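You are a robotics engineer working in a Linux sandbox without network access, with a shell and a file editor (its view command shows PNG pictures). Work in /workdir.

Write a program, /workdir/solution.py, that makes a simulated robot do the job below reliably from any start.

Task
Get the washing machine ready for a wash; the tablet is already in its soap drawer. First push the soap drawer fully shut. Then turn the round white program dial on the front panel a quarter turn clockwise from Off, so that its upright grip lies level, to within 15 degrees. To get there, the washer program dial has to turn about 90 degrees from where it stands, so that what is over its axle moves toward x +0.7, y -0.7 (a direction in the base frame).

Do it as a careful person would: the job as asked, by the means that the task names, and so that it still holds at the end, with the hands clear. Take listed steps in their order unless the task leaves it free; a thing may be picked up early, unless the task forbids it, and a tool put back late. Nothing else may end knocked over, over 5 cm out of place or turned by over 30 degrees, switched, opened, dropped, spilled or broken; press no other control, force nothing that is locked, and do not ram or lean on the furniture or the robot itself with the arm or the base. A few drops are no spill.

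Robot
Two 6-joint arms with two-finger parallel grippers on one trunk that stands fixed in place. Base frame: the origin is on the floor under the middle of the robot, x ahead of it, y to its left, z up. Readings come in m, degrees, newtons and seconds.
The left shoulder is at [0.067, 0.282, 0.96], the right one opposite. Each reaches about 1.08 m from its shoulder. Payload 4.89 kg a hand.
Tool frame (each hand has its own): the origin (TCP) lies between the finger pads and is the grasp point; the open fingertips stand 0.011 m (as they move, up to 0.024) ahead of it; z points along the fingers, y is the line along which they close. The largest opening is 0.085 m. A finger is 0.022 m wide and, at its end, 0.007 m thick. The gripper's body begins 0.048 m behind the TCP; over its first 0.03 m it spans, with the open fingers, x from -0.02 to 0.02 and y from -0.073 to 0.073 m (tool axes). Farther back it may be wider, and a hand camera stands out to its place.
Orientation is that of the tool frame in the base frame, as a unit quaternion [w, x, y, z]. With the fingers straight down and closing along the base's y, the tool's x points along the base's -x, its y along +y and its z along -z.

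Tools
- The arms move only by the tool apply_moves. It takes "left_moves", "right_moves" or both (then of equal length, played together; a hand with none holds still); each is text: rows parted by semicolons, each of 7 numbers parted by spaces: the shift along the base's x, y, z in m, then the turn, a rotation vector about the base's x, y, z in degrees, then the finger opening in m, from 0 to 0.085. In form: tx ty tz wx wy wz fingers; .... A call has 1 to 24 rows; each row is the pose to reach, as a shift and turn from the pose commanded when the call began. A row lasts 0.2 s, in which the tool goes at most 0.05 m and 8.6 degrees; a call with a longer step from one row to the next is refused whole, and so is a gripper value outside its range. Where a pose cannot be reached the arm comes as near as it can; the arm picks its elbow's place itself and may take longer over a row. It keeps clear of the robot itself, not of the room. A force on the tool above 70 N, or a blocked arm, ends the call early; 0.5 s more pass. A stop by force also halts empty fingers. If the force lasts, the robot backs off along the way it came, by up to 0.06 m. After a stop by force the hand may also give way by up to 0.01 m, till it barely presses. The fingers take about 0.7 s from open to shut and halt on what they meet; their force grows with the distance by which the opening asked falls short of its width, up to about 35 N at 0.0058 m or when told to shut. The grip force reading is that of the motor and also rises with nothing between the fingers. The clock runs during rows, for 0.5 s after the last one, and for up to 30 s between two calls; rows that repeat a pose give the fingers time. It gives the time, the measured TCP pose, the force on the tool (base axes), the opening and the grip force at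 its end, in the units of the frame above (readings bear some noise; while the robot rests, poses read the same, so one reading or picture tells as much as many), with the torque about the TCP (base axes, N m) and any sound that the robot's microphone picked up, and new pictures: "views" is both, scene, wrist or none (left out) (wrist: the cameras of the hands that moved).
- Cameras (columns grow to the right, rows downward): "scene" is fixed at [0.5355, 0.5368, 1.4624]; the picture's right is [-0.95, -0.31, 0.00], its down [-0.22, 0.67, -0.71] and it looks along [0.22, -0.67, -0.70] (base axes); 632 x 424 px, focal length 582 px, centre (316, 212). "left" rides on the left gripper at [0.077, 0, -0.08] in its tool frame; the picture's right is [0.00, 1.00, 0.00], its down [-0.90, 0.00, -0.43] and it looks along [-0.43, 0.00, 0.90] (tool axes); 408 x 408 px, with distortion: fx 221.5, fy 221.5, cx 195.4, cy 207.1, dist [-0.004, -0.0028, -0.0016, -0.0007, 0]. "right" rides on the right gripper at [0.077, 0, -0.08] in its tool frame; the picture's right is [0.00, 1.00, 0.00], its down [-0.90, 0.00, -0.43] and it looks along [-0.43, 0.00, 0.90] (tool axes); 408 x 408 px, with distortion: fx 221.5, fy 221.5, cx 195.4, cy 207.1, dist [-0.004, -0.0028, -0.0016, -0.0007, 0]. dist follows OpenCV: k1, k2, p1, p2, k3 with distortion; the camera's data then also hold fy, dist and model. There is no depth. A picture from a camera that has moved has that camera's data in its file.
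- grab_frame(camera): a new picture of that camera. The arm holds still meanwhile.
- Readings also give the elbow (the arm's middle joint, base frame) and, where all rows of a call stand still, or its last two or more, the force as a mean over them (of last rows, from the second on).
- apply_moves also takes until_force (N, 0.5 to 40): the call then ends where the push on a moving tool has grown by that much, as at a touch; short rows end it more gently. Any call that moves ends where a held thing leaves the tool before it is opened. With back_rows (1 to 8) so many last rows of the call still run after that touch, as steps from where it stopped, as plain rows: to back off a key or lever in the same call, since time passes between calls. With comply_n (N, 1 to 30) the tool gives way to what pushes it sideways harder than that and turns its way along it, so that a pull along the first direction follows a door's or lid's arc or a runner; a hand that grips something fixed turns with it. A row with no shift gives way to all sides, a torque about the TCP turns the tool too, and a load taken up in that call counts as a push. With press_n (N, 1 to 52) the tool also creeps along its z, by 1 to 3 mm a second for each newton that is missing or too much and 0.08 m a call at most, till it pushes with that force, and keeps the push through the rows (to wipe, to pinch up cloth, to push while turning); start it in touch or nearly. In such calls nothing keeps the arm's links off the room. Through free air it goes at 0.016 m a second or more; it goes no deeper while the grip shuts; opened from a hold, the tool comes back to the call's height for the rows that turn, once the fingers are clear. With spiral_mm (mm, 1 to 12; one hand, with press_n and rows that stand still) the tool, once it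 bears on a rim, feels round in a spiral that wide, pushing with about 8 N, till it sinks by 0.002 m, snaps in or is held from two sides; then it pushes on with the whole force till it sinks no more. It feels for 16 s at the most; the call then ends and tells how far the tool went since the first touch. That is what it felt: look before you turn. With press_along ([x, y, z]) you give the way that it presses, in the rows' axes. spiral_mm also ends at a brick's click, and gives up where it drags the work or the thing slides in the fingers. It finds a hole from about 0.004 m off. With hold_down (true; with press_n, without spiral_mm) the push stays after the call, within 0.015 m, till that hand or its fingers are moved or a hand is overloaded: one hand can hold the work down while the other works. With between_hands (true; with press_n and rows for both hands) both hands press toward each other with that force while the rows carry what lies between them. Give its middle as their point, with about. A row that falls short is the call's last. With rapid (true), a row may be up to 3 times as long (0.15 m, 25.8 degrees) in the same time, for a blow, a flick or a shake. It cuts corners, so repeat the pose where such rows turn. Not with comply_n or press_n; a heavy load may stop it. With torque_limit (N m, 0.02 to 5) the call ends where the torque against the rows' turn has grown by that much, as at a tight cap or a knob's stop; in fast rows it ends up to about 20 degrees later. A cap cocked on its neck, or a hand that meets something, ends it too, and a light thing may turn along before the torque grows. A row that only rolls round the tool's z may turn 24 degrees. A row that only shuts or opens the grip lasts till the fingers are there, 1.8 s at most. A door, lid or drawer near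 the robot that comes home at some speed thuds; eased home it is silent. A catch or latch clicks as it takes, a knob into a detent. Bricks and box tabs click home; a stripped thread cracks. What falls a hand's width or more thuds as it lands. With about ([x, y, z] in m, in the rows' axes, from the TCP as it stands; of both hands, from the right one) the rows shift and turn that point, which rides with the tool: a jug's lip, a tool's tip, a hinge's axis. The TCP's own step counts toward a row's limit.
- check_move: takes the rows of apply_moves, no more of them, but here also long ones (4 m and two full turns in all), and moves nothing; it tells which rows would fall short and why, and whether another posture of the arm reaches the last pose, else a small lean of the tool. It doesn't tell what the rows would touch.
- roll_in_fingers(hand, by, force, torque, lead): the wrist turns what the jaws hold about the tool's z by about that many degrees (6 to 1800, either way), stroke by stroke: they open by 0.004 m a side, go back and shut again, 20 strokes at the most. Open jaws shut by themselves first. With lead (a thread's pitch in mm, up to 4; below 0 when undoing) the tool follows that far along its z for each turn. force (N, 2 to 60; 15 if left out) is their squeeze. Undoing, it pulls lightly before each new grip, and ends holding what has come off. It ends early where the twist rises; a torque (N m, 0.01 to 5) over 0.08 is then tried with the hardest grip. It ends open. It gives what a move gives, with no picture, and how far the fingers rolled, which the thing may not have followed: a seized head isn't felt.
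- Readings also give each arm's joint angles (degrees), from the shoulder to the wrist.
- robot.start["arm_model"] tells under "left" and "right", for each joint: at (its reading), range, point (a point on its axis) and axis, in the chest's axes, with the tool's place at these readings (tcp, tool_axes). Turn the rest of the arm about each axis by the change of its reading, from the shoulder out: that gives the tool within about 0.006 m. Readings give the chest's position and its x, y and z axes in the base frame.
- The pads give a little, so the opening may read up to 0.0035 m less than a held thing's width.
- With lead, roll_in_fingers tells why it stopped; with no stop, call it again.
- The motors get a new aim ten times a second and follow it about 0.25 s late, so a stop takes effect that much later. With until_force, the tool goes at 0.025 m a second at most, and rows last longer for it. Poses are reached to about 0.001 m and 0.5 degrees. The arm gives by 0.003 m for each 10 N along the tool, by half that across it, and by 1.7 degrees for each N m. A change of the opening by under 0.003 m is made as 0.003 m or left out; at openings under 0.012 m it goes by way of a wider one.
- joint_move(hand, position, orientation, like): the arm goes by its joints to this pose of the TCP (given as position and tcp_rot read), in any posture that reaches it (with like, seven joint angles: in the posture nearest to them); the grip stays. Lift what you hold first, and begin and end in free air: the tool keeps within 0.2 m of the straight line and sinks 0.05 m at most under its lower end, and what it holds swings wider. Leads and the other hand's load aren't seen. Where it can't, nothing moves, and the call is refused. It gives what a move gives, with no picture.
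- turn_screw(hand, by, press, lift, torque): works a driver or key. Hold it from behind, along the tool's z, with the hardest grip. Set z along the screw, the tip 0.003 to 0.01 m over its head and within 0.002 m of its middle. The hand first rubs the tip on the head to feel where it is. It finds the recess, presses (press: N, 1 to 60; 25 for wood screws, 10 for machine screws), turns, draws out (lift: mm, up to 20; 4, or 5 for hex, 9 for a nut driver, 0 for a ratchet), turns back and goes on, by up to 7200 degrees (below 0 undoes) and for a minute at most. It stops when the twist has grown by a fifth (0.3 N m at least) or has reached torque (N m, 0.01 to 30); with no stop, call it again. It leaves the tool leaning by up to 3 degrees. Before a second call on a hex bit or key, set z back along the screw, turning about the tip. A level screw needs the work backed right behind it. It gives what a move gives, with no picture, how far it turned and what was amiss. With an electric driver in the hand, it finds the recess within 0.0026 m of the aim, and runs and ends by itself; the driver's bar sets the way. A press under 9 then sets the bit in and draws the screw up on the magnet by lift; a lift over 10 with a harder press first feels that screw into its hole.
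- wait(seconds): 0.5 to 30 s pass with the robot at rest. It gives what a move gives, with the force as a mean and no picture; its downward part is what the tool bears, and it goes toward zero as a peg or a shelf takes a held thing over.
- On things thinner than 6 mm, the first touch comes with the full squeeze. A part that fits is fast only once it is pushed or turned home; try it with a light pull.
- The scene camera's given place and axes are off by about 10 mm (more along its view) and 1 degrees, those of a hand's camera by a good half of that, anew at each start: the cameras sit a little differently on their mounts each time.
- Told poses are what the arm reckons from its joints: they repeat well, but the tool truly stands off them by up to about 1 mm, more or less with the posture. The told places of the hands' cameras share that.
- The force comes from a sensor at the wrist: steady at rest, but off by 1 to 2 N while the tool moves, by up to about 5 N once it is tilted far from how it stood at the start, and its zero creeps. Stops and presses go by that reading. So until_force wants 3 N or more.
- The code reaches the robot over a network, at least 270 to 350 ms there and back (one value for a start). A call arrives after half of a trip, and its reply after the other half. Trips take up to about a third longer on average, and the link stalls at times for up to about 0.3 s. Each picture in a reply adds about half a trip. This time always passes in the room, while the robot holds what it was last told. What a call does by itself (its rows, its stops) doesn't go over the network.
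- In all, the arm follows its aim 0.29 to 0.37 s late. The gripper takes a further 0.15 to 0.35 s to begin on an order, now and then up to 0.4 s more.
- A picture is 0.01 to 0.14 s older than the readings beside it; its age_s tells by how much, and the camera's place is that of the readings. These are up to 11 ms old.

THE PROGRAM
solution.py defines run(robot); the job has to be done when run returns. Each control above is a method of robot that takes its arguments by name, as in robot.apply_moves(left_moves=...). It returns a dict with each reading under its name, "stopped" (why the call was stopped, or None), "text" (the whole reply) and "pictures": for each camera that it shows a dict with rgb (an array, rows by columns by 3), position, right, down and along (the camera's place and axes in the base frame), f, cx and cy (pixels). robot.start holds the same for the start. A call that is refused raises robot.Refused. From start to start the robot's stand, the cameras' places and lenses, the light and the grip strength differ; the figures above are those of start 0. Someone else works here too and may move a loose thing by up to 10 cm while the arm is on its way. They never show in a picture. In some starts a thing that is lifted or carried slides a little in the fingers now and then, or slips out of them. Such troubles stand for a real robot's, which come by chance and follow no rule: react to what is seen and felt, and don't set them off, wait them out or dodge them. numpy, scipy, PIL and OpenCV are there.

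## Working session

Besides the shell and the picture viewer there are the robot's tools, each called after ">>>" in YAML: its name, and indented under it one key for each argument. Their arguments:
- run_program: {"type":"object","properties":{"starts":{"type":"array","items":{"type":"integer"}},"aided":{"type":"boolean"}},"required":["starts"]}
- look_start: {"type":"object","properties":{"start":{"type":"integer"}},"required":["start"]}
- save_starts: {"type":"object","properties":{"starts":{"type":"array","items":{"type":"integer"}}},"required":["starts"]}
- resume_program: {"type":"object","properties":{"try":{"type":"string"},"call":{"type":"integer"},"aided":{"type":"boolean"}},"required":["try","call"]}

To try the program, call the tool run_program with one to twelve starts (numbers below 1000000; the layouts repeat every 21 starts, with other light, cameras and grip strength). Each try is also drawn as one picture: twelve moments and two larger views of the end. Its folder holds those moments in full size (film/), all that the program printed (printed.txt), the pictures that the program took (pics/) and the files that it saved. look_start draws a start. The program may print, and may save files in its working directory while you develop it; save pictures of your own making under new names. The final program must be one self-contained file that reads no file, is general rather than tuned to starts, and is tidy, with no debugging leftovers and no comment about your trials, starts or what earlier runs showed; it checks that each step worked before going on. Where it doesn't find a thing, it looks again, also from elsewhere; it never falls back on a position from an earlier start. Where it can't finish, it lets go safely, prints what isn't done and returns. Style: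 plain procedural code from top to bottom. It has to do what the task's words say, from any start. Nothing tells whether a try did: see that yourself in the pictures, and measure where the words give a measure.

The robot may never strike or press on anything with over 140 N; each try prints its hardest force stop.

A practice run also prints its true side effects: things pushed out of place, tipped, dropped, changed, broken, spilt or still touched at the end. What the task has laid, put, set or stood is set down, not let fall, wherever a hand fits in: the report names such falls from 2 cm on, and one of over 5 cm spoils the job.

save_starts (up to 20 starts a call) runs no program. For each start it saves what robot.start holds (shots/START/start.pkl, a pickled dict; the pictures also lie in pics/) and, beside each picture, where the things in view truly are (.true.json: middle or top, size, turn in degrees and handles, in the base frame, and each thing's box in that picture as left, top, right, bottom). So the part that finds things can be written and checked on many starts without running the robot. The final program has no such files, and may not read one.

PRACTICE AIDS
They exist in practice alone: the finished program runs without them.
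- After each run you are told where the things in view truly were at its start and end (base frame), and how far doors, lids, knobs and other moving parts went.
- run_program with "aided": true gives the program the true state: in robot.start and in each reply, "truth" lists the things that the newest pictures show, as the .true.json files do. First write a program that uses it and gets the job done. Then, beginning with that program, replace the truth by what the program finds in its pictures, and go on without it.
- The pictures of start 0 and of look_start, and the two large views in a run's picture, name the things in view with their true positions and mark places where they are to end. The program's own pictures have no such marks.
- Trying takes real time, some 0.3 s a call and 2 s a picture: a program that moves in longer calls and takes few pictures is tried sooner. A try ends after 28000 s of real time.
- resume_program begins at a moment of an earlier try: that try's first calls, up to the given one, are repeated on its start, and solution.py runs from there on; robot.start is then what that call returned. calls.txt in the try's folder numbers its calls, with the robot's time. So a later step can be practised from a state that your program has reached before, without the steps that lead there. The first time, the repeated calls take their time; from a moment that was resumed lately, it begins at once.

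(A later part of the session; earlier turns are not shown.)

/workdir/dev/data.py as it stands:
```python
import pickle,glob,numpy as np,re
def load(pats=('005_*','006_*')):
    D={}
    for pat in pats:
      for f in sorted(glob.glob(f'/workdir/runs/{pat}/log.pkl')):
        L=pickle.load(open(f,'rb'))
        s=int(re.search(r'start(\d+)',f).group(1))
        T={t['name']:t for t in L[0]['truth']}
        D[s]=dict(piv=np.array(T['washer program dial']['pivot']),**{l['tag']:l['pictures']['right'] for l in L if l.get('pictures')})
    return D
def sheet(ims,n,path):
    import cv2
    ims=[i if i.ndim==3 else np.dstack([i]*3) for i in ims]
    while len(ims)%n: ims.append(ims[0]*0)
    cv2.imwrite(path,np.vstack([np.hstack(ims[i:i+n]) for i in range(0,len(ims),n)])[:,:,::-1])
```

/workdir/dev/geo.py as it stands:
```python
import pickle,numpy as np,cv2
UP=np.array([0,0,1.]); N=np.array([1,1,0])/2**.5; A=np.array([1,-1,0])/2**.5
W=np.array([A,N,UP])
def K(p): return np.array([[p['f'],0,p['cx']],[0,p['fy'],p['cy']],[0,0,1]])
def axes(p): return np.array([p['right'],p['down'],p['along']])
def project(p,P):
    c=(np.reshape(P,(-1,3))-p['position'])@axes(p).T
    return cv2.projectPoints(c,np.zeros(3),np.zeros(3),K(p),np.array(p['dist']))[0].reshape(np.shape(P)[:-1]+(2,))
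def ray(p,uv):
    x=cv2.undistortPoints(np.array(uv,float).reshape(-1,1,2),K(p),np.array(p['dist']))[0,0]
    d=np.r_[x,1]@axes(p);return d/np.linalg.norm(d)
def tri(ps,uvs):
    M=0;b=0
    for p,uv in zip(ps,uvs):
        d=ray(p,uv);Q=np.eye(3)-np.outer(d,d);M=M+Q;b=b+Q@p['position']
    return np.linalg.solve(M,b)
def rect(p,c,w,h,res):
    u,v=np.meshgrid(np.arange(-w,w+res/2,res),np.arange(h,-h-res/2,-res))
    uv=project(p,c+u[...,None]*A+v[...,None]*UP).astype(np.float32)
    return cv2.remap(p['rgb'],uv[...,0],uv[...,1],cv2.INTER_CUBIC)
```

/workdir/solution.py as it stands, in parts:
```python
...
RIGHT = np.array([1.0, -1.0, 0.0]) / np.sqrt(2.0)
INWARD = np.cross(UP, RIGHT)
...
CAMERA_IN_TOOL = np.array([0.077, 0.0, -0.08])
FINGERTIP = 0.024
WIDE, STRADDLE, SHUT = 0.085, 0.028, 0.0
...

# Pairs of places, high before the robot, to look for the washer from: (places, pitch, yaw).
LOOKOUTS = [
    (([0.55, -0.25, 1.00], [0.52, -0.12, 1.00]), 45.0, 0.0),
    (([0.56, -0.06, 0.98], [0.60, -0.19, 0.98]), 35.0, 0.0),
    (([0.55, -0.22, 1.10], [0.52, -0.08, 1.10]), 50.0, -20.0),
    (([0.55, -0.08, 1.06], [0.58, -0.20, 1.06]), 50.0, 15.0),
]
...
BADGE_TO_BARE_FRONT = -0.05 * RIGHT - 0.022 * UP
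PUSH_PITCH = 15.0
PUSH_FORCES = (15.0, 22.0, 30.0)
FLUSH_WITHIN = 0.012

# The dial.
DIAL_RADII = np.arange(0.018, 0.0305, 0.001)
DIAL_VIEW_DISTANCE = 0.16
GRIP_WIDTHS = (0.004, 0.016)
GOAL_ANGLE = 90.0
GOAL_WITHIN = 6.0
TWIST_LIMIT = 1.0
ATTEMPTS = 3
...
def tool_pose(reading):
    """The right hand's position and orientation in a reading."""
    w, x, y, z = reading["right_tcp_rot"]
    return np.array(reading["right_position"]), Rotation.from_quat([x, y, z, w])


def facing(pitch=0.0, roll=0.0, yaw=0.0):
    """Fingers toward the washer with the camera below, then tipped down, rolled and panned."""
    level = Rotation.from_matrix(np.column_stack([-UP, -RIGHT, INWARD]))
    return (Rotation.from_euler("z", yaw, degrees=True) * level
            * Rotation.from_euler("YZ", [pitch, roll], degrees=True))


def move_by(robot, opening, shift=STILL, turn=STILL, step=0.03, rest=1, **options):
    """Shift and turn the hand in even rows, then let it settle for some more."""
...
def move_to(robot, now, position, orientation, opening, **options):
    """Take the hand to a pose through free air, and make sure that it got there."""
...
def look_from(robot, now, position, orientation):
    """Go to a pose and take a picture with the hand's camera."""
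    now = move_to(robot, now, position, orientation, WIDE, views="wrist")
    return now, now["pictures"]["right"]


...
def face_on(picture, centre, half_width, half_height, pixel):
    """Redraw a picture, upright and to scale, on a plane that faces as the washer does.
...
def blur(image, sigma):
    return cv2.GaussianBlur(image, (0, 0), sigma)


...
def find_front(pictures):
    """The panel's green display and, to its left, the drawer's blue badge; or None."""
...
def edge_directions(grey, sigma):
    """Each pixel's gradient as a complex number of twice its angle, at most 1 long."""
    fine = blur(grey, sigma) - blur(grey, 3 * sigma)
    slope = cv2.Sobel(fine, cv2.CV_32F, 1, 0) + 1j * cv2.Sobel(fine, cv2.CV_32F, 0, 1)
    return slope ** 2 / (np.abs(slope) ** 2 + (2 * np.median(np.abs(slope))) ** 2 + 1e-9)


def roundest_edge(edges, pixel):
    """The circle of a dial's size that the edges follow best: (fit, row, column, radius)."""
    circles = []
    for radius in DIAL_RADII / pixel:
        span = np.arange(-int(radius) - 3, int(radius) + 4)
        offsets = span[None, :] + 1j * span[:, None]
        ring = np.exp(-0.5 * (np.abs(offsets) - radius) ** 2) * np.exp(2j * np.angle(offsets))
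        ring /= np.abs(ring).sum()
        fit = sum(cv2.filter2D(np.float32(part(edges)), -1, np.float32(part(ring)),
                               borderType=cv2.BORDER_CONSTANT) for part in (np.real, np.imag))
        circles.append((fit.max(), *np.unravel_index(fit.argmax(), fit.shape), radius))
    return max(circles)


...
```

View /workdir/dev/a.png

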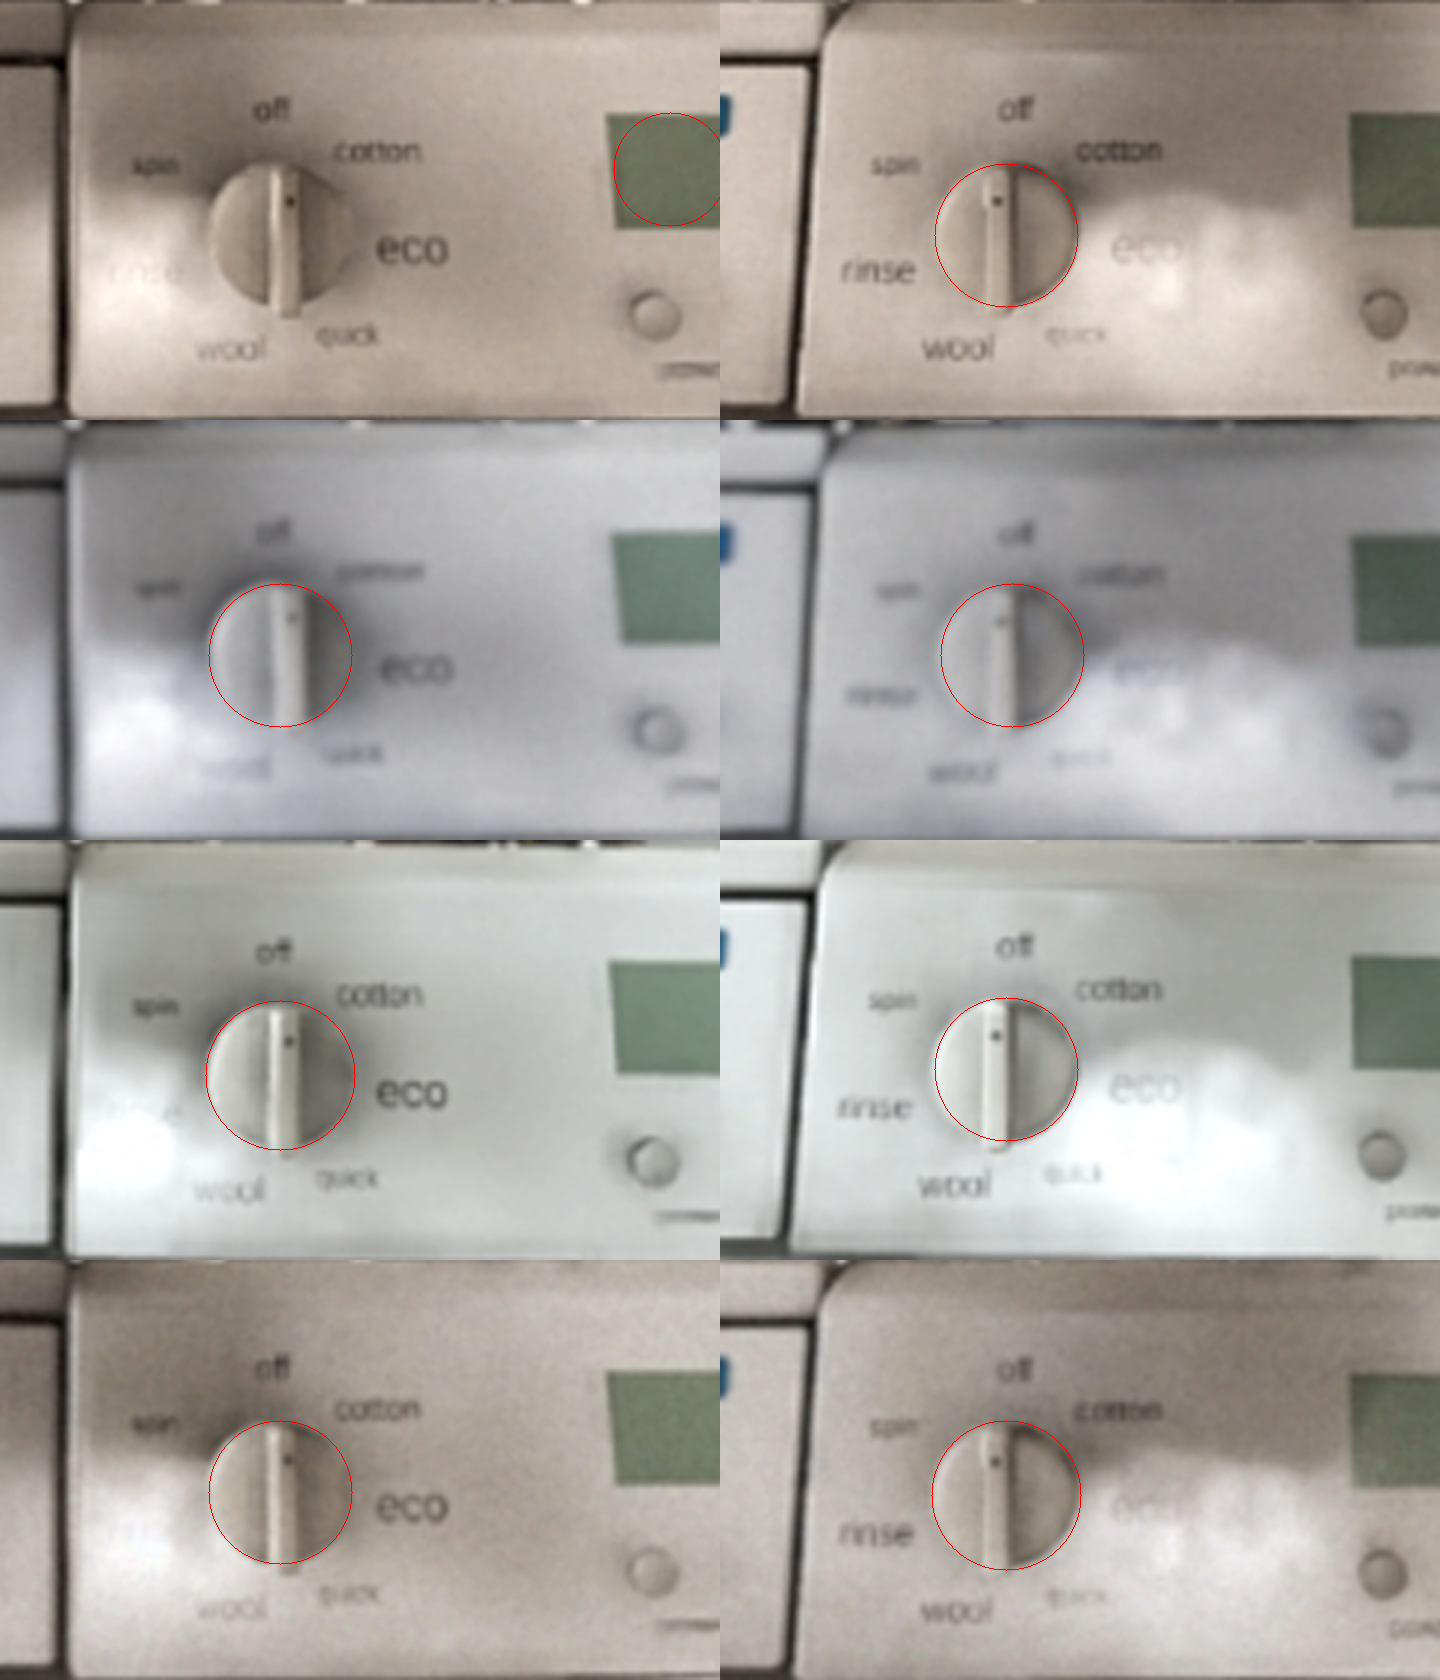

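```bash
cd /workdir; python3 - <<'E'
s=open('solution.py').read()
s=s.replace('''# The dial.
DIAL_RADII = np.arange(0.018, 0.0305, 0.001)
DIAL_VIEW_DISTANCE = 0.16
''','''# The dial.
DIAL_RADII = np.arange(0.018, 0.0305, 0.001)
DIAL_STANDS_OUT = 0.025
DIAL_VIEW_DISTANCE = 0.165
TOUCH_FORCE = 5.0
''')
s=s.replace('''# Pairs of places, high before the robot, to look for the washer from: (places, pitch, yaw).
''','''# Where to look for the washer from, high before the robot: (two places, pitch, yaw).
''')
s=s[:s.index('def roundest_edge(')]+'''def weighted_sum(field, weights):
    """Around each pixel, the sum of a real field under a kernel of weights."""
    return cv2.filter2D(np.float32(field), -1, np.float32(weights), borderType=cv2.BORDER_CONSTANT)


def barred_circle(edges, pixel):
    """The circle of a dial's size that best has both a rim and a straight bar across it.

    Returns its score, its centre (column + row j), its radius and the bar's angle from upright.
    """
    circles = []
    for radius in DIAL_RADII / pixel:
        span = np.arange(-int(radius) - 3, int(radius) + 4)
        offsets = span[None, :] + 1j * span[:, None]
        ring = np.exp(-0.5 * (np.abs(offsets) - radius) ** 2) * np.exp(2j * np.angle(offsets))
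        ring /= np.abs(ring).sum()
        inside = np.abs(offsets) < 0.7 * radius
        inside = inside / inside.sum()
        rim = weighted_sum(edges.real, ring.real) + weighted_sum(edges.imag, ring.imag)
        bar = weighted_sum(edges.real, inside) + 1j * weighted_sum(edges.imag, inside)
        score = rim * np.minimum(np.abs(bar) / 0.35, 1.0)
        row, column = np.unravel_index(score.argmax(), score.shape)
        circles.append((score[row, column], column + 1j * row, radius,
                        np.degrees(np.angle(bar[row, column])) / 2))
    return max(circles, key=lambda circle: circle[0])


def centre_on_rim(grey, centre, radius, angle):
    """Refine the dial's centre on the sharpest edges of its rim, away from the grip's ends."""
    bearings = np.radians(np.r_[-60:60, 120:240] + angle)
    radii = radius + np.arange(-5.0, 5.1, 0.25)
    points = centre + np.exp(1j * bearings)[:, None] * radii
    polar = cv2.remap(grey, np.float32(points.real), np.float32(points.imag), cv2.INTER_CUBIC,
                      borderMode=cv2.BORDER_REPLICATE)
    sectors = polar.reshape(-1, 8, len(radii)).mean(axis=1)
    bearings = bearings.reshape(-1, 8).mean(axis=1)
    slopes = np.gradient(gaussian_filter1d(sectors, 3.0, axis=1, mode="nearest"), axis=1)
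    reach = radii[np.abs(slopes - np.median(slopes, axis=1, keepdims=True)).argmax(axis=1)]
    terms = np.column_stack([np.cos(bearings), np.sin(bearings), np.ones(len(bearings))])
    fit = least_squares(lambda v: terms @ v - reach, [0.0, 0.0, radius], loss="cauchy", f_scale=0.5)
    return centre + fit.x[0] + 1j * fit.x[1]


def centre_on_dot(grey, centre, radius, angle):
    """Slide the dial's centre onto the grip's middle line, which its dark dot marks."""
    smooth = blur(grey, radius / 24)
    xx, yy, xy = (cv2.Sobel(smooth, cv2.CV_32F, *order) for order in ((2, 0), (0, 2), (1, 1)))
    spots = (xx + yy) / 2 - np.hypot((xx - yy) / 2, xy)
    rows, columns = np.indices(grey.shape)
    across = radius * np.exp(1j * np.radians(angle))
    on_grip = (columns + 1j * rows - centre) / across
    spots *= (np.abs(on_grip.real) < 0.2) & (np.abs(np.abs(on_grip.imag) - 0.6) < 0.22)
    if spots.max() < 0.08:
        return centre
    near_dot = np.abs(on_grip - on_grip.flat[spots.argmax()]) < 0.15
    weights = np.maximum(spots - spots.max() / 2, 0.0) * near_dot
    return centre + across * np.average(on_grip.real, weights=weights)


def find_dial(picture, near, half_width, half_height, pixel):
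    """The round dial in a window of the panel: (middle, grip's angle from upright); or None."""
    image, places = face_on(picture, near, half_width, half_height, pixel)
    grey = image.mean(axis=2)
    score, centre, radius, angle = barred_circle(edge_directions(grey, 1.5), pixel)
    if score < 0.22:
        return None
    centre = centre_on_rim(grey, centre, radius, angle)
    centre = centre_on_dot(grey, centre, radius, angle)
    middle = places[0, 0] + pixel * (centre.real * RIGHT - centre.imag * UP)
    return middle, (angle + 45.0) % 180.0 - 45.0


# ---------------------------------------------------------------- the drawer

def survey(robot, now, lookouts):
    """Look from one pair of places after another until the display and the badge are found."""
    for places, pitch, yaw in lookouts:
        pictures = []
        for place in places:
            now, picture = look_from(robot, now, np.array(place), facing(pitch, yaw=yaw))
            pictures.append(picture)
        front = find_front(pictures)
        if front is not None:
            return now, *front
    raise RuntimeError("the washer's panel and soap drawer were not found")


def lookouts_before(display, badge):
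    """Pairs of places from which the drawer and the panel are seen together from near by."""
    middle = (display + badge) / 2
    middle += ((display - middle) @ INWARD) * INWARD - 0.02 * RIGHT
    return [([middle + side * RIGHT - back * INWARD + rise * UP for side in (-0.065, 0.065)], pitch, 0.0)
            for back, rise, pitch in ((0.26, 0.075, 30.0), (0.28, 0.14, 40.0), (0.25, 0.03, 22.0))]


def shut_drawer(robot, now, display, badge):
    """Ease the drawer home with the shut fingertips, till it is felt to be home and looks flush."""
    pushing = facing(PUSH_PITCH)
    run_up, last_end = 0.065, np.inf
    for force in PUSH_FORCES:
        on_front = badge + BADGE_TO_BARE_FRONT - pushing.apply([0.0, 0.0, FINGERTIP])
        now = move_to(robot, now, on_front - run_up * INWARD, pushing, SHUT)
        stroke = run_up + (display - badge) @ INWARD + 0.035
        now = move_by(robot, SHUT, stroke * INWARD, step=0.01, until_force=force)
        end = tool_pose(now)[0] @ INWARD
        clicked = "click" in str(now.get("heard"))
        home = now["stopped"] and (clicked or abs(end - last_end) < 0.003)
        last_end = end

        now = move_by(robot, SHUT, -0.08 * INWARD)
        now, display, badge = survey(robot, now, lookouts_before(display, badge))
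        if home and (display - badge) @ INWARD < FLUSH_WITHIN:
            return now, display, badge
    raise RuntimeError("the soap drawer did not go fully home")


# ---------------------------------------------------------------- the dial

def look_at(robot, now, eye, orientation):
    """Take a picture with the camera itself at a given place."""
    return look_from(robot, now, eye - orientation.apply(CAMERA_IN_TOOL), orientation)


def seek_dial(robot, now, display, badge):
    """Roughly where the dial is, on the panel between the drawer and the display."""
    middle = (display + badge) / 2 - 0.02 * UP - DIAL_STANDS_OUT * INWARD
    for side, back, rise in ((0.0, 0.22, 0.0), (-0.04, 0.19, -0.02), (0.03, 0.25, 0.04)):
        eye = middle + side * RIGHT - back * INWARD + rise * UP
        now, picture = look_at(robot, now, eye, facing(pitch=20.0))
        seen = find_dial(picture, middle, 0.1, 0.07, 0.001)
        if seen is not None:
            return now, seen[0]
    raise RuntimeError("the program dial was not found")


def sight_dial(robot, now, dial, roll, distance=DIAL_VIEW_DISTANCE):
    """Look straight down the dial's axle with the hand rolled by some angle."""
    now, picture = look_at(robot, now, dial - distance * INWARD, facing(roll=roll))
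    return now, find_dial(picture, dial, 0.06, 0.06, 0.0005)


def measure_dial(robot, now, dial):
    """The dial's exact middle and its grip's angle.

    The camera's mounting error rolls with the hand while the dial stays where it is,
    so sightings at several rolls tell the two apart.
    """
    for distance, rolls in ((DIAL_VIEW_DISTANCE, (90, 0, -90)), (0.19, (-100, -20, 60)),
                            (0.15, (80, -10, -80))):
        terms, offsets, angles = [], [], []
        for roll in rolls:
            now, seen = sight_dial(robot, now, dial, roll, distance)
            if seen is not None:
                terms.append([1.0, np.exp(-1j * np.radians(roll))])
                offsets.append((seen[0] - dial) @ (RIGHT + 1j * UP))
                angles.append(seen[1])
        if len(offsets) == len(rolls):
            fit = np.linalg.lstsq(terms, offsets, rcond=None)[0]
            if np.abs(terms @ fit - offsets).max() < 0.002:
                return now, dial + fit[0].real * RIGHT + fit[0].imag * UP, np.median(angles)
    raise RuntimeError("the program dial could not be measured")


def twist_dial(robot, now, dial, angle):
    """Straddle the grip, feel for the dial's face, pinch the grip, turn it level and draw back."""
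    run_up = 0.045
    now = move_to(robot, now, dial - (FINGERTIP + run_up) * INWARD, facing(roll=angle), STRADDLE)
    now = move_by(robot, STRADDLE, (run_up + 0.04) * INWARD, step=0.004, until_force=TOUCH_FORCE)
    if now["stopped"]:
        move_by(robot, STRADDLE, -0.003 * INWARD)
        now = move_by(robot, SHUT, rest=3)
        if GRIP_WIDTHS[0] < now["right_finger_gap"] < GRIP_WIDTHS[1]:
            move_by(robot, SHUT, turn=(GOAL_ANGLE - angle) * INWARD, torque_limit=TWIST_LIMIT)
        move_by(robot, STRADDLE, rest=3)
    return move_by(robot, STRADDLE, -0.06 * INWARD)


def read_dial(robot, now, dial):
    """The grip's angle as the camera now sees it."""
    for roll in (GOAL_ANGLE, 0.0, -60.0):
        now, seen = sight_dial(robot, now, dial, roll)
        if seen is not None:
            return now, seen[1]
    raise RuntimeError("the program dial could not be seen after the turn")


def set_dial(robot, now, display, badge):
    """Turn the dial till its grip is seen to lie level."""
    now, dial = seek_dial(robot, now, display, badge)
    for _ in range(ATTEMPTS):
        now, dial, angle = measure_dial(robot, now, dial)
        now = twist_dial(robot, now, dial, angle)
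        now, angle = read_dial(robot, now, dial)
        if abs(angle - GOAL_ANGLE) < GOAL_WITHIN:
            return angle
    raise RuntimeError(f"the program dial stays at {angle:.0f} degrees from upright")


# ---------------------------------------------------------------- the job

def stand_clear(robot):
    """Let go of whatever the fingers hold and draw the hand straight back from the washer."""
    opening = min(max(robot.wait(seconds=0.5)["right_finger_gap"], STRADDLE), WIDE)
    move_by(robot, opening, rest=2)
    move_by(robot, opening, -0.1 * INWARD)


def run(robot):
    undone = ["shutting the soap drawer", "turning the program dial"]
    try:
        now, display, badge = survey(robot, robot.start, LOOKOUTS)
        now, display, badge = shut_drawer(robot, now, display, badge)
        undone.pop(0)
        angle = set_dial(robot, now, display, badge)
        print(f"Done: the soap drawer is shut and the dial's grip is {angle:.0f} degrees from upright.")
    except (RuntimeError, robot.Refused) as trouble:
        print(f"Not done: {' and '.join(undone)}; {trouble}.")
    try:
        stand_clear(robot)
    except robot.Refused as trouble:
        print(f"Not done: drawing the hand clear; {trouble}.")
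'''
open('solution.py','w').write(s)
E
cd dev; cat > t4.py <<'E'
import sys,time; sys.path.insert(0,'/workdir')
from data import *; import solution as S, cv2
from geo import W,N,A,UP
np.set_printoptions(precision=1,suppress=True,linewidth=200)
D=load(); rng=np.random.default_rng(0)
SC=[]; old=S.barred_circle
def spy(*a):
    r=old(*a); SC.append(r[0]); return r
S.barred_circle=spy
def degrade(p,g,cast,bl,nz):
    im=p['rgb'].astype(np.float32)
    if bl: im=cv2.GaussianBlur(im,(0,0),bl)
    im=im*g*cast+rng.normal(0,nz,im.shape)
    return dict(p,rgb=np.clip(im,0,255).astype(np.uint8))
for name,args in [('plain',(1,[1,1,1],0,0)),('dark',(.5,[1,1,1],0,2)),('bright',(1.3,[1,1,1],0,0)),('blur',(1,[1,1,1],1.0,3)),('warm',(1,[1.12,1,.82],.5,2)),('cold',(1,[.85,1,1.15],.5,2)),('green',(1,[.93,1.08,.93],.5,2)),('noisy',(1,[1,1,1],0,7))]:
  bad=[];E=[];AN=[];gap=[];SC.clear()
  for s,d0 in D.items():
    piv=d0['piv']; d={k:degrade(p,*args) for k,p in d0.items() if k!='piv'}
    f1=S.find_front([d['s1'],d['s2']]); f2=S.find_front([d['c1'],d['c2']])
    for f,n,k in ((f1,-.09,'s'),(f2,.01,'c')):
        if f is None or np.abs(W@(f[1]-piv)-[-.11,n,.037]).max()>.03: bad.append((s,k,f is None))
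    if f2: gap.append((f2[0]-f2[1])@N*1000)
    for k in ('c1','c2'):
        r=S.find_dial(d[k],piv+.027*A-.02*N,.1,.07,.001)
        if r is None or np.linalg.norm((W@(r[0]-piv))[[0,2]])>.018: bad.append((s,k,r is None))
    m={k:S.find_dial(d[k],piv-.02*N,.06,.06,.0005) for k in ('d90','d-90','d0','e90','e0')}
    bad+=[(s,k) for k in m if m[k] is None]
    if any(v is None for v in m.values()): continue
    z=np.array([(m[k][0]-piv)@(A+1j*UP)*1000 for k in ('d90','d-90','d0')]); M=np.c_[np.ones(3),np.exp(-1j*np.radians([90,-90,0]))]
    x=np.linalg.lstsq(M,z,rcond=None)[0]
    E.append([abs(x[0].real),abs(x[0].imag),np.abs(M@x-z).max()]); AN.append(np.abs(np.array([v[1] for v in m.values()])-[0,0,0,90,90]).max())
  print(name,'bad',bad,'max err a,z,resid',np.max(E,0),'angle',round(max(AN),1),'gap',np.array([min(gap),max(gap)]),'score min %.2f'%min(SC))
SC.clear()
for s,d in D.items():
    for k,off in (('c1',-.17*A),('c2',.17*A),('c1',-.15*UP),('c2',.1*A-.12*UP)):
        S.find_dial(d[k],d['piv']+off,.1,.07,.001)
print('no dial in window: scores',np.round(np.sort(SC)[-8:]*100))
E
python3 t4.py
```

```text
plain bad [] max err a,z,resid [1.8 2.  0.7] angle 1.5 gap [-8.8  2.7] score min 0.36
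dark bad [] max err a,z,resid [1.8 2.1 0.8] angle 1.5 gap [-7.8  3.3] score min 0.33
bright bad [] max err a,z,resid [1.8 2.  0.7] angle 1.6 gap [-8.2  2.9] score min 0.36
blur bad [] max err a,z,resid [1.8 2.1 0.7] angle 1.3 gap [-7.5  3.6] score min 0.34
warm bad [] max err a,z,resid [1.8 2.1 0.7] angle 1.4 gap [-9.7  3.6] score min 0.36
cold bad [] max err a,z,resid [1.8 2.1 0.8] angle 1.5 gap [-9.4  1.3] score min 0.36
green bad [] max err a,z,resid [1.8 2.  0.8] angle 1.5 gap [-8.1  4.4] score min 0.36
noisy bad [(17, 'c', True)] max err a,z,resid [1.7 2.2 0.8] angle 1.5 gap [-8.3 11. ] score min 0.31
no dial in window: scores [32. 33. 33. 34. 34. 34. 36. 46.]
```

```bash
cd /workdir; cp solution.py dev/clean.py; cat > dev/logwrap.py <<'E'


_run = run
class _Spy:
    def __init__(s, robot): s.r = robot; s.start = robot.start; s.Refused = robot.Refused; s.log = []; s.f = np.zeros(3)
    def wait(s, **k): return s.r.wait(**k)
    def apply_moves(s, **k):
        r = s.r.apply_moves(**k); Wm = np.array([RIGHT, INWARD, UP])
        f = Wm @ r['right_wrist_force']
        s.log.append(dict(r))
        if 'views' not in k and 0.005 < r['right_finger_gap'] < 0.012 or r['stopped']:
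            print(len(s.log), r['t'], 'stop' if r['stopped'] else '', r.get('heard'), 'dF', np.round(f - s.f, 1), r['right_finger_gap'])
        elif 'views' not in k: s.f = f
        return r
def run(robot):
    import pickle
    spy = _Spy(robot); _run(spy); pickle.dump(spy.log, open('ulog.pkl', 'wb'))
E
cat dev/clean.py dev/logwrap.py > solution.py
```

```text
(no output)
```

>>> run_program:
  starts: [101,102,103,104,105,106]

```text
start 101: the program ran to its end; ended at 63 s after 22 calls; force stops 0; side effects: none; picture: runs/007_start101/film.png
truly, at the start (base frame, m): soap drawer middle [0.697, 0.125, 0.812], slid to 0.1 (shut 0.0, open 0.17); washer program dial middle [0.84, 0.023, 0.82], turned to 0.0 degrees (shut 0.0, open 300.0); single door key middle [0.575, 0.416, 0.911], turned -75.0 degrees; laundry tablet middle [0.738, 0.167, 0.797], turned -45.0 degrees; house key bunch middle [0.872, 0.149, 0.906], turned -104.0 degrees; washer power button middle [0.933, -0.065, 0.792], slid to -0.0 (shut 0.0, open 0.003); bicycle key bunch middle [0.99, 0.023, 0.906], turned -170.0 degrees; hardback housekeeping book middle [1.036, 0.216, 0.91], turned 35.0 degrees
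truly, at the end (base frame, m): soap drawer middle [0.767, 0.196, 0.812], slid to -0.0 (shut 0.0, open 0.17); washer program dial middle [0.84, 0.023, 0.82], turned to 90.0 degrees (shut 0.0, open 300.0); washer power button middle [0.933, -0.065, 0.792], slid to -0.0 (shut 0.0, open 0.003); single door key middle [0.575, 0.416, 0.911], turned -75.0 degrees; washer start button middle [0.993, -0.125, 0.792], slid to -0.0 (shut 0.0, open 0.003); house key bunch middle [0.872, 0.149, 0.906], turned -104.0 degrees; laundry tablet middle [0.809, 0.238, 0.797], turned -45.0 degrees; bicycle key bunch middle [0.99, 0.023, 0.906], turned -170.0 degrees; washing machine door middle [0.814, 0.026, 0.513], turned to 0.0 degrees (shut 0.0, open 115.0); hardback housekeeping book middle [1.036, 0.216, 0.91], turned 35.0 degrees
truly, parts that move: soap drawer slides from 0 (shut) to 170 (open) mm: 100 at the start, -0 to 100 on the way, -0 at the end; washer program dial turns from 0 (shut) to 300 (open) degrees: 0 at the start, 0 to 90 on the way, 90 at the end; washer power button slides from 0 (shut) to 3 (open) mm: -0 at the start, -0 to -0 on the way, -0 at the end; brown hall door turns from 0 (shut) to 92 (open) degrees: 0 at the start, 0 to 0 on the way, 0 at the end; washing machine door turns from 0 (shut) to 115 (open) degrees: 0 at the start, 0 to 0 on the way, 0 at the end; washer start button slides from 0 (shut) to 3 (open) mm: -0 at the start, -0 to -0 on the way, -0 at the end
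4 15.6 stop click dF [ 0.2 -1.5  0.1] 0.0
13 44.0 stop None dF [ 0.3 -1.  -0.8] 0.0275
15 47.4  None dF [-2.7 -0.8  0.6] 0.0089
16 51.0  None dF [-3.9 -0.4  0. ] 0.0089
Done: the soap drawer is shut and the dial's grip is 91 degrees from upright.

start 102: the program ran to its end; ended at 63 s after 22 calls; force stops 0; side effects: none; picture: runs/007_start102/film.png
truly, at the start (base frame, m): soap drawer middle [0.697, 0.125, 0.812], slid to 0.1 (shut 0.0, open 0.17); washer program dial middle [0.84, 0.023, 0.82], turned to 0.0 degrees (shut 0.0, open 300.0); single door key middle [0.575, 0.416, 0.911], turned -75.0 degrees; yellow lighter trigger middle [0.572, 0.488, 0.916], slid to -0.0 (shut 0.0, open 0.004); yellow lighter middle [0.588, 0.518, 0.916], turned -107.0 degrees; laundry tablet middle [0.738, 0.167, 0.797], turned -45.0 degrees; house key bunch middle [0.872, 0.149, 0.906], turned -104.0 degrees; teal cleaning cloth middle [0.688, 0.604, 0.927], its own corners [[0.74, 0.622, 0.913], [0.687, 0.484, 0.935], [0.622, 0.486, 0.913], [0.625, 0.714, 0.913]], 39% lying open; takeaway tub middle [0.993, 0.456, 0.977], turned 35.0 degrees; takeaway tub lid middle [0.993, 0.456, 0.951], turned 35.0 degrees; takeaway tub middle [0.993, 0.456, 0.925], turned 35.0 degrees; right kitchen drawer middle [0.569, 0.649, 0.775], slid to 0.0 (shut 0.0, open 0.38); shed key bunch middle [1.046, 0.204, 0.926], turned -129.0 degrees
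truly, at the end (base frame, m): soap drawer middle [0.767, 0.196, 0.812], slid to -0.0 (shut 0.0, open 0.17); washer program dial middle [0.84, 0.023, 0.82], turned to 90.1 degrees (shut 0.0, open 300.0); single door key middle [0.575, 0.416, 0.911], turned -75.0 degrees; washer power button middle [0.933, -0.065, 0.792], slid to -0.0 (shut 0.0, open 0.003); yellow lighter trigger middle [0.572, 0.488, 0.916], slid to -0.0 (shut 0.0, open 0.004); washer start button middle [0.993, -0.125, 0.792], slid to -0.0 (shut 0.0, open 0.003); yellow lighter middle [0.588, 0.518, 0.916], turned -107.0 degrees; bicycle key bunch middle [0.99, 0.023, 0.906], turned -170.0 degrees; laundry tablet middle [0.809, 0.238, 0.797], turned -45.0 degrees; house key bunch middle [0.872, 0.149, 0.906], turned -104.0 degrees; teal cleaning cloth middle [0.688, 0.604, 0.927], its own corners [[0.74, 0.622, 0.913], [0.687, 0.484, 0.935], [0.622, 0.486, 0.913], [0.625, 0.714, 0.913]], 39% lying open; washing machine door middle [0.814, 0.026, 0.513], turned to 0.0 degrees (shut 0.0, open 115.0); takeaway tub middle [0.993, 0.456, 0.977], turned 35.0 degrees; takeaway tub lid middle [0.993, 0.456, 0.951], turned 35.0 degrees; takeaway tub middle [0.993, 0.456, 0.925], turned 35.0 degrees; right kitchen drawer middle [0.569, 0.649, 0.775], slid to 0.0 (shut 0.0, open 0.38)
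truly, parts that move: soap drawer slides from 0 (shut) to 170 (open) mm: 100 at the start, -0 to 100 on the way, -0 at the end; washer program dial turns from 0 (shut) to 300 (open) degrees: 0 at the start, 0 to 90.1 on the way, 90.1 at the end; yellow lighter trigger slides from 0 (shut) to 4 (open) mm: -0 at the start, -0 to -0 on the way, -0 at the end; right kitchen drawer slides from 0 (shut) to 380 (open) mm: 0 at the start, 0 to 0 on the way, 0 at the end; brown hall door turns from 0 (shut) to 92 (open) degrees: 0 at the start, 0 to 0 on the way, 0 at the end; washer power button slides from 0 (shut) to 3 (open) mm: -0 at the start, -0 to -0 on the way, -0 at the end; washing machine door turns from 0 (shut) to 115 (open) degrees: 0 at the start, 0 to 0 on the way, 0 at the end; washer start button slides from 0 (shut) to 3 (open) mm: -0 at the start, -0 to -0 on the way, -0 at the end
4 15.9 stop click dF [ 0.3 -1.   0.2] 0.0
13 44.4 stop None dF [ 0.3 -0.8  0.3] 0.0275
15 48.3  None dF [2.8 1.1 1. ] 0.0092
16 51.9  None dF [0.4 0.4 3.4] 0.0088
Done: the soap drawer is shut and the dial's grip is 90 degrees from upright.

start 103: the program ran to its end; ended at 67 s after 22 calls; force stops 0; side effects: none; picture: runs/007_start103/film.png
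truly, at the start (base frame, m): soap drawer middle [0.697, 0.125, 0.812], slid to 0.1 (shut 0.0, open 0.17); washer program dial middle [0.84, 0.023, 0.82], turned to 0.0 degrees (shut 0.0, open 300.0); single door key middle [0.575, 0.416, 0.911], turned -75.0 degrees; yellow lighter trigger middle [0.572, 0.488, 0.916], slid to -0.0 (shut 0.0, open 0.004); yellow lighter middle [0.588, 0.518, 0.916], turned -107.0 degrees; teal cleaning cloth middle [0.688, 0.604, 0.927], its own corners [[0.74, 0.622, 0.913], [0.687, 0.484, 0.935], [0.622, 0.486, 0.913], [0.625, 0.714, 0.913]], 39% lying open; house key bunch middle [0.872, 0.149, 0.906], turned -104.0 degrees; takeaway tub middle [0.993, 0.456, 0.977], turned 35.0 degrees; laundry tablet middle [0.738, 0.167, 0.797], turned -45.0 degrees; takeaway tub lid middle [0.993, 0.456, 0.951], turned 35.0 degrees; takeaway tub middle [0.993, 0.456, 0.925], turned 35.0 degrees; shed key bunch middle [1.046, 0.204, 0.926], turned -129.0 degrees; hardback housekeeping book middle [1.036, 0.216, 0.91], turned 35.0 degrees; washer power button middle [0.933, -0.065, 0.792], slid to -0.0 (shut 0.0, open 0.003); bicycle key bunch middle [0.99, 0.023, 0.906], turned -170.0 degrees
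truly, at the end (base frame, m): soap drawer middle [0.767, 0.196, 0.812], slid to -0.0 (shut 0.0, open 0.17); washer program dial middle [0.84, 0.023, 0.82], turned to 90.2 degrees (shut 0.0, open 300.0); single door key middle [0.575, 0.416, 0.911], turned -75.0 degrees; washer power button middle [0.933, -0.065, 0.792], slid to -0.0 (shut 0.0, open 0.003); yellow lighter trigger middle [0.572, 0.488, 0.916], slid to -0.0 (shut 0.0, open 0.004); yellow lighter middle [0.588, 0.518, 0.916], turned -107.0 degrees; washer start button middle [0.993, -0.125, 0.792], slid to -0.0 (shut 0.0, open 0.003); teal cleaning cloth middle [0.688, 0.604, 0.927], its own corners [[0.74, 0.622, 0.913], [0.687, 0.484, 0.935], [0.622, 0.486, 0.913], [0.625, 0.714, 0.913]], 39% lying open; house key bunch middle [0.872, 0.149, 0.906], turned -104.0 degrees; takeaway tub middle [0.993, 0.456, 0.977], turned 35.0 degrees; takeaway tub lid middle [0.993, 0.456, 0.951], turned 35.0 degrees; takeaway tub middle [0.993, 0.456, 0.925], turned 35.0 degrees; bicycle key bunch middle [0.99, 0.023, 0.906], turned -170.0 degrees; washing machine door middle [0.814, 0.026, 0.513], turned to 0.0 degrees (shut 0.0, open 115.0); shed key bunch middle [1.046, 0.204, 0.926], turned -129.0 degrees; hardback housekeeping book middle [1.036, 0.216, 0.91], turned 35.0 degrees
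truly, parts that move: soap drawer slides from 0 (shut) to 170 (open) mm: 100 at the start, -0 to 100 on the way, -0 at the end; washer program dial turns from 0 (shut) to 300 (open) degrees: 0 at the start, 0 to 90.2 on the way, 90.2 at the end; yellow lighter trigger slides from 0 (shut) to 4 (open) mm: -0 at the start, -0 to -0 on the way, -0 at the end; washer power button slides from 0 (shut) to 3 (open) mm: -0 at the start, -0 to -0 on the way, -0 at the end; washing machine tap turns from 0 (shut) to 90 (open) degrees: 90 at the start, 90 to 90 on the way, 90 at the end; right kitchen drawer slides from 0 (shut) to 380 (open) mm: 0 at the start, 0 to 0 on the way, 0 at the end; brown hall door turns from 0 (shut) to 92 (open) degrees: 0 at the start, 0 to 0 on the way, 0 at the end; washing machine door turns from 0 (shut) to 115 (open) degrees: 0 at the start, 0 to 0 on the way, 0 at the end
4 16.5 stop click dF [ 0.7 -1.3  0.8] 0.0
13 46.4 stop None dF [ 0.3 -1.3 -0.2] 0.0281
15 50.2  None dF [-1.2 -0.5 -0.3] 0.0089
16 53.9  None dF [-5.7 -0.6  2.8] 0.0089
Done: the soap drawer is shut and the dial's grip is 90 degrees from upright.

start 104: the program ran to its end; ended at 62 s after 22 calls; force stops 0; side effects: none; picture: runs/007_start104/film.png
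truly, at the start (base frame, m): soap drawer middle [0.697, 0.125, 0.812], slid to 0.1 (shut 0.0, open 0.17); washer program dial middle [0.84, 0.023, 0.82], turned to 0.0 degrees (shut 0.0, open 300.0); single door key middle [0.575, 0.416, 0.911], turned -75.0 degrees; yellow lighter trigger middle [0.572, 0.488, 0.916], slid to -0.0 (shut 0.0, open 0.004); yellow lighter middle [0.588, 0.518, 0.916], turned -107.0 degrees; teal cleaning cloth middle [0.688, 0.604, 0.927], its own corners [[0.74, 0.622, 0.913], [0.687, 0.484, 0.935], [0.622, 0.486, 0.913], [0.625, 0.714, 0.913]], 39% lying open; laundry tablet middle [0.738, 0.167, 0.797], turned -45.0 degrees; brown hall door middle [0.688, -0.64, 1.159], turned to 0.0 degrees (shut 0.0, open 92.0); house key bunch middle [0.872, 0.149, 0.906], turned -104.0 degrees; right kitchen drawer middle [0.569, 0.649, 0.775], slid to 0.0 (shut 0.0, open 0.38); washer power button middle [0.933, -0.065, 0.792], slid to -0.0 (shut 0.0, open 0.003); washer start button middle [0.993, -0.125, 0.792], slid to -0.0 (shut 0.0, open 0.003)
truly, at the end (base frame, m): soap drawer middle [0.767, 0.196, 0.812], slid to -0.0 (shut 0.0, open 0.17); washer program dial middle [0.84, 0.023, 0.82], turned to 90.4 degrees (shut 0.0, open 300.0); single door key middle [0.575, 0.416, 0.911], turned -75.0 degrees; washer power button middle [0.933, -0.065, 0.792], slid to -0.0 (shut 0.0, open 0.003); yellow lighter trigger middle [0.572, 0.488, 0.916], slid to -0.0 (shut 0.0, open 0.004); yellow lighter middle [0.588, 0.518, 0.916], turned -107.0 degrees; washer start button middle [0.993, -0.125, 0.792], slid to -0.0 (shut 0.0, open 0.003); bicycle key bunch middle [0.99, 0.023, 0.906], turned -170.0 degrees; teal cleaning cloth middle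 [0.688, 0.604, 0.927], its own corners [[0.74, 0.622, 0.913], [0.687, 0.484, 0.935], [0.622, 0.486, 0.913], [0.625, 0.714, 0.913]], 39% lying open; house key bunch middle [0.872, 0.149, 0.906], turned -104.0 degrees; laundry tablet middle [0.809, 0.238, 0.797], turned -45.0 degrees; washing machine door middle [0.814, 0.026, 0.513], turned to 0.0 degrees (shut 0.0, open 115.0); right kitchen drawer middle [0.569, 0.649, 0.775], slid to 0.0 (shut 0.0, open 0.38)
truly, parts that move: soap drawer slides from 0 (shut) to 170 (open) mm: 100 at the start, -0 to 100 on the way, -0 at the end; washer program dial turns from 0 (shut) to 300 (open) degrees: 0 at the start, 0 to 90.4 on the way, 90.4 at the end; yellow lighter trigger slides from 0 (shut) to 4 (open) mm: -0 at the start, -0 to -0 on the way, -0 at the end; brown hall door turns from 0 (shut) to 92 (open) degrees: 0 at the start, 0 to 0 on the way, 0 at the end; right kitchen drawer slides from 0 (shut) to 380 (open) mm: 0 at the start, 0 to 0 on the way, 0 at the end; washer power button slides from 0 (shut) to 3 (open) mm: -0 at the start, -0 to -0 on the way, -0 at the end; washer start button slides from 0 (shut) to 3 (open) mm: -0 at the start, -0 to -0 on the way, -0 at the end; washing machine door turns from 0 (shut) to 115 (open) degrees: 0 at the start, 0 to 0 on the way, 0 at the end
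4 16.0 stop click dF [ 0.8 -0.8  1. ] 0.0
13 44.1 stop None dF [ 0.4 -0.9  0.1] 0.0279
15 47.9  None dF [-3.3 -1.1 -0.5] 0.0087
16 51.4  None dF [-3.7  0.3 -1.3] 0.0087
Done: the soap drawer is shut and the dial's grip is 91 degrees from upright.

start 105: the program ran to its end; ended at 61 s after 22 calls; force stops 0; side effects: none; picture: runs/007_start105/film.png
truly, at the start (base frame, m): soap drawer middle [0.626, 0.125, 0.812], slid to 0.1 (shut 0.0, open 0.17); washer program dial middle [0.769, 0.023, 0.82], turned to 0.0 degrees (shut 0.0, open 300.0); single door key middle [0.505, 0.416, 0.911], turned -75.0 degrees; yellow lighter trigger middle [0.501, 0.488, 0.916], slid to -0.0 (shut 0.0, open 0.004); yellow lighter middle [0.518, 0.518, 0.916], turned -107.0 degrees; house key bunch middle [0.801, 0.149, 0.906], turned -104.0 degrees; laundry tablet middle [0.668, 0.167, 0.797], turned -45.0 degrees; teal cleaning cloth middle [0.618, 0.604, 0.927], its own corners [[0.67, 0.622, 0.913], [0.617, 0.484, 0.935], [0.551, 0.486, 0.913], [0.554, 0.714, 0.913]], 39% lying open; takeaway tub middle [0.923, 0.456, 0.977], turned 35.0 degrees; takeaway tub lid middle [0.923, 0.456, 0.951], turned 35.0 degrees; takeaway tub middle [0.923, 0.456, 0.925], turned 35.0 degrees; shed key bunch middle [0.976, 0.204, 0.926], turned -129.0 degrees; hardback housekeeping book middle [0.965, 0.216, 0.91], turned 35.0 degrees; brown hall door middle [0.618, -0.64, 1.159], turned to 0.0 degrees (shut 0.0, open 92.0); washing machine tap middle [0.872, 0.646, 0.985], turned to 90.0 degrees (shut 0.0, open 90.0); right kitchen drawer middle [0.498, 0.649, 0.775], slid to 0.0 (shut 0.0, open 0.38)
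truly, at the end (base frame, m): soap drawer middle [0.697, 0.196, 0.812], slid to -0.0 (shut 0.0, open 0.17); washer program dial middle [0.769, 0.023, 0.82], turned to 90.1 degrees (shut 0.0, open 300.0); single door key middle [0.505, 0.416, 0.911], turned -75.0 degrees; washer power button middle [0.863, -0.065, 0.792], slid to -0.0 (shut 0.0, open 0.003); yellow lighter trigger middle [0.501, 0.488, 0.916], slid to -0.0 (shut 0.0, open 0.004); washer start button middle [0.923, -0.125, 0.792], slid to -0.0 (shut 0.0, open 0.003); yellow lighter middle [0.518, 0.518, 0.916], turned -107.0 degrees; house key bunch middle [0.801, 0.149, 0.906], turned -104.0 degrees; laundry tablet middle [0.738, 0.238, 0.797], turned -45.0 degrees; teal cleaning cloth middle [0.618, 0.604, 0.927], its own corners [[0.67, 0.622, 0.913], [0.617, 0.484, 0.935], [0.551, 0.486, 0.913], [0.554, 0.714, 0.913]], 39% lying open; bicycle key bunch middle [0.919, 0.023, 0.906], turned -170.0 degrees; washing machine door middle [0.743, 0.026, 0.513], turned to 0.0 degrees (shut 0.0, open 115.0); takeaway tub middle [0.923, 0.456, 0.977], turned 35.0 degrees; takeaway tub lid middle [0.923, 0.456, 0.951], turned 35.0 degrees; takeaway tub middle [0.923, 0.456, 0.925], turned 35.0 degrees; shed key bunch middle [0.976, 0.204, 0.926], turned -129.0 degrees
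truly, parts that move: soap drawer slides from 0 (shut) to 170 (open) mm: 100 at the start, -0 to 100 on the way, -0 at the end; washer program dial turns from 0 (shut) to 300 (open) degrees: 0 at the start, 0 to 90.1 on the way, 90.1 at the end; yellow lighter trigger slides from 0 (shut) to 4 (open) mm: -0 at the start, -0 to -0 on the way, -0 at the end; brown hall door turns from 0 (shut) to 92 (open) degrees: 0 at the start, 0 to 0 on the way, 0 at the end; washing machine tap turns from 0 (shut) to 90 (open) degrees: 90 at the start, 90 to 90 on the way, 90 at the end; right kitchen drawer slides from 0 (shut) to 380 (open) mm: 0 at the start, 0 to 0 on the way, 0 at the end; washer power button slides from 0 (shut) to 3 (open) mm: -0 at the start, -0 to -0 on the way, -0 at the end; washer start button slides from 0 (shut) to 3 (open) mm: -0 at the start, -0 to -0 on the way, -0 at the end
4 15.6 stop click dF [ 0.7 -2.3 -0.3] 0.0
13 43.6 stop None dF [ 0.3 -1.6  0.1] 0.0284
15 47.2  None dF [-3.5  0.2 -0.3] 0.0087
16 50.8  None dF [-2.4  0.3  2.3] 0.0087
Done: the soap drawer is shut and the dial's grip is 90 degrees from upright.

start 106: the program ran to its end; ended at 62 s after 22 calls; force stops 0; side effects: none; picture: runs/007_start106/film.png
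truly, at the start (base frame, m): soap drawer middle [0.732, 0.16, 0.812], slid to 0.1 (shut 0.0, open 0.17); washer program dial middle [0.876, 0.058, 0.82], turned to 0.0 degrees (shut 0.0, open 300.0); single door key middle [0.611, 0.452, 0.911], turned -75.0 degrees; laundry tablet middle [0.774, 0.202, 0.797], turned -45.0 degrees; house key bunch middle [0.907, 0.184, 0.906], turned -104.0 degrees
truly, at the end (base frame, m): soap drawer middle [0.803, 0.231, 0.812], slid to -0.0 (shut 0.0, open 0.17); washer program dial middle [0.876, 0.058, 0.82], turned to 90.2 degrees (shut 0.0, open 300.0); washer power button middle [0.969, -0.03, 0.792], slid to -0.0 (shut 0.0, open 0.003); single door key middle [0.611, 0.452, 0.911], turned -75.0 degrees; washer start button middle [1.029, -0.09, 0.792], slid to -0.0 (shut 0.0, open 0.003); bicycle key bunch middle [1.025, 0.058, 0.906], turned -170.0 degrees; house key bunch middle [0.907, 0.184, 0.906], turned -104.0 degrees; washing machine door middle [0.849, 0.061, 0.513], turned to 0.0 degrees (shut 0.0, open 115.0); laundry tablet middle [0.844, 0.273, 0.797], turned -45.0 degrees
truly, parts that move: soap drawer slides from 0 (shut) to 170 (open) mm: 100 at the start, -0 to 100 on the way, -0 at the end; washer program dial turns from 0 (shut) to 300 (open) degrees: 0 at the start, 0 to 90.2 on the way, 90.2 at the end; brown hall door turns from 0 (shut) to 92 (open) degrees: 0 at the start, 0 to 0 on the way, 0 at the end; washer power button slides from 0 (shut) to 3 (open) mm: -0 at the start, -0 to -0 on the way, -0 at the end; washing machine door turns from 0 (shut) to 115 (open) degrees: 0 at the start, 0 to 0 on the way, 0 at the end; washer start button slides from 0 (shut) to 3 (open) mm: -0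 at the start, -0 to -0 on the way, -0 at the end
4 15.9 stop click dF [ 0.6 -1.3  0.2] 0.0
13 44.4 stop None dF [ 0.6 -0.5  0.2] 0.0279
15 47.9  None dF [3.5 3.3 0.8] 0.0088
16 51.4  None dF [0.4 0.3 3.3] 0.0088
Done: the soap drawer is shut and the dial's grip is 91 degrees from upright.
```

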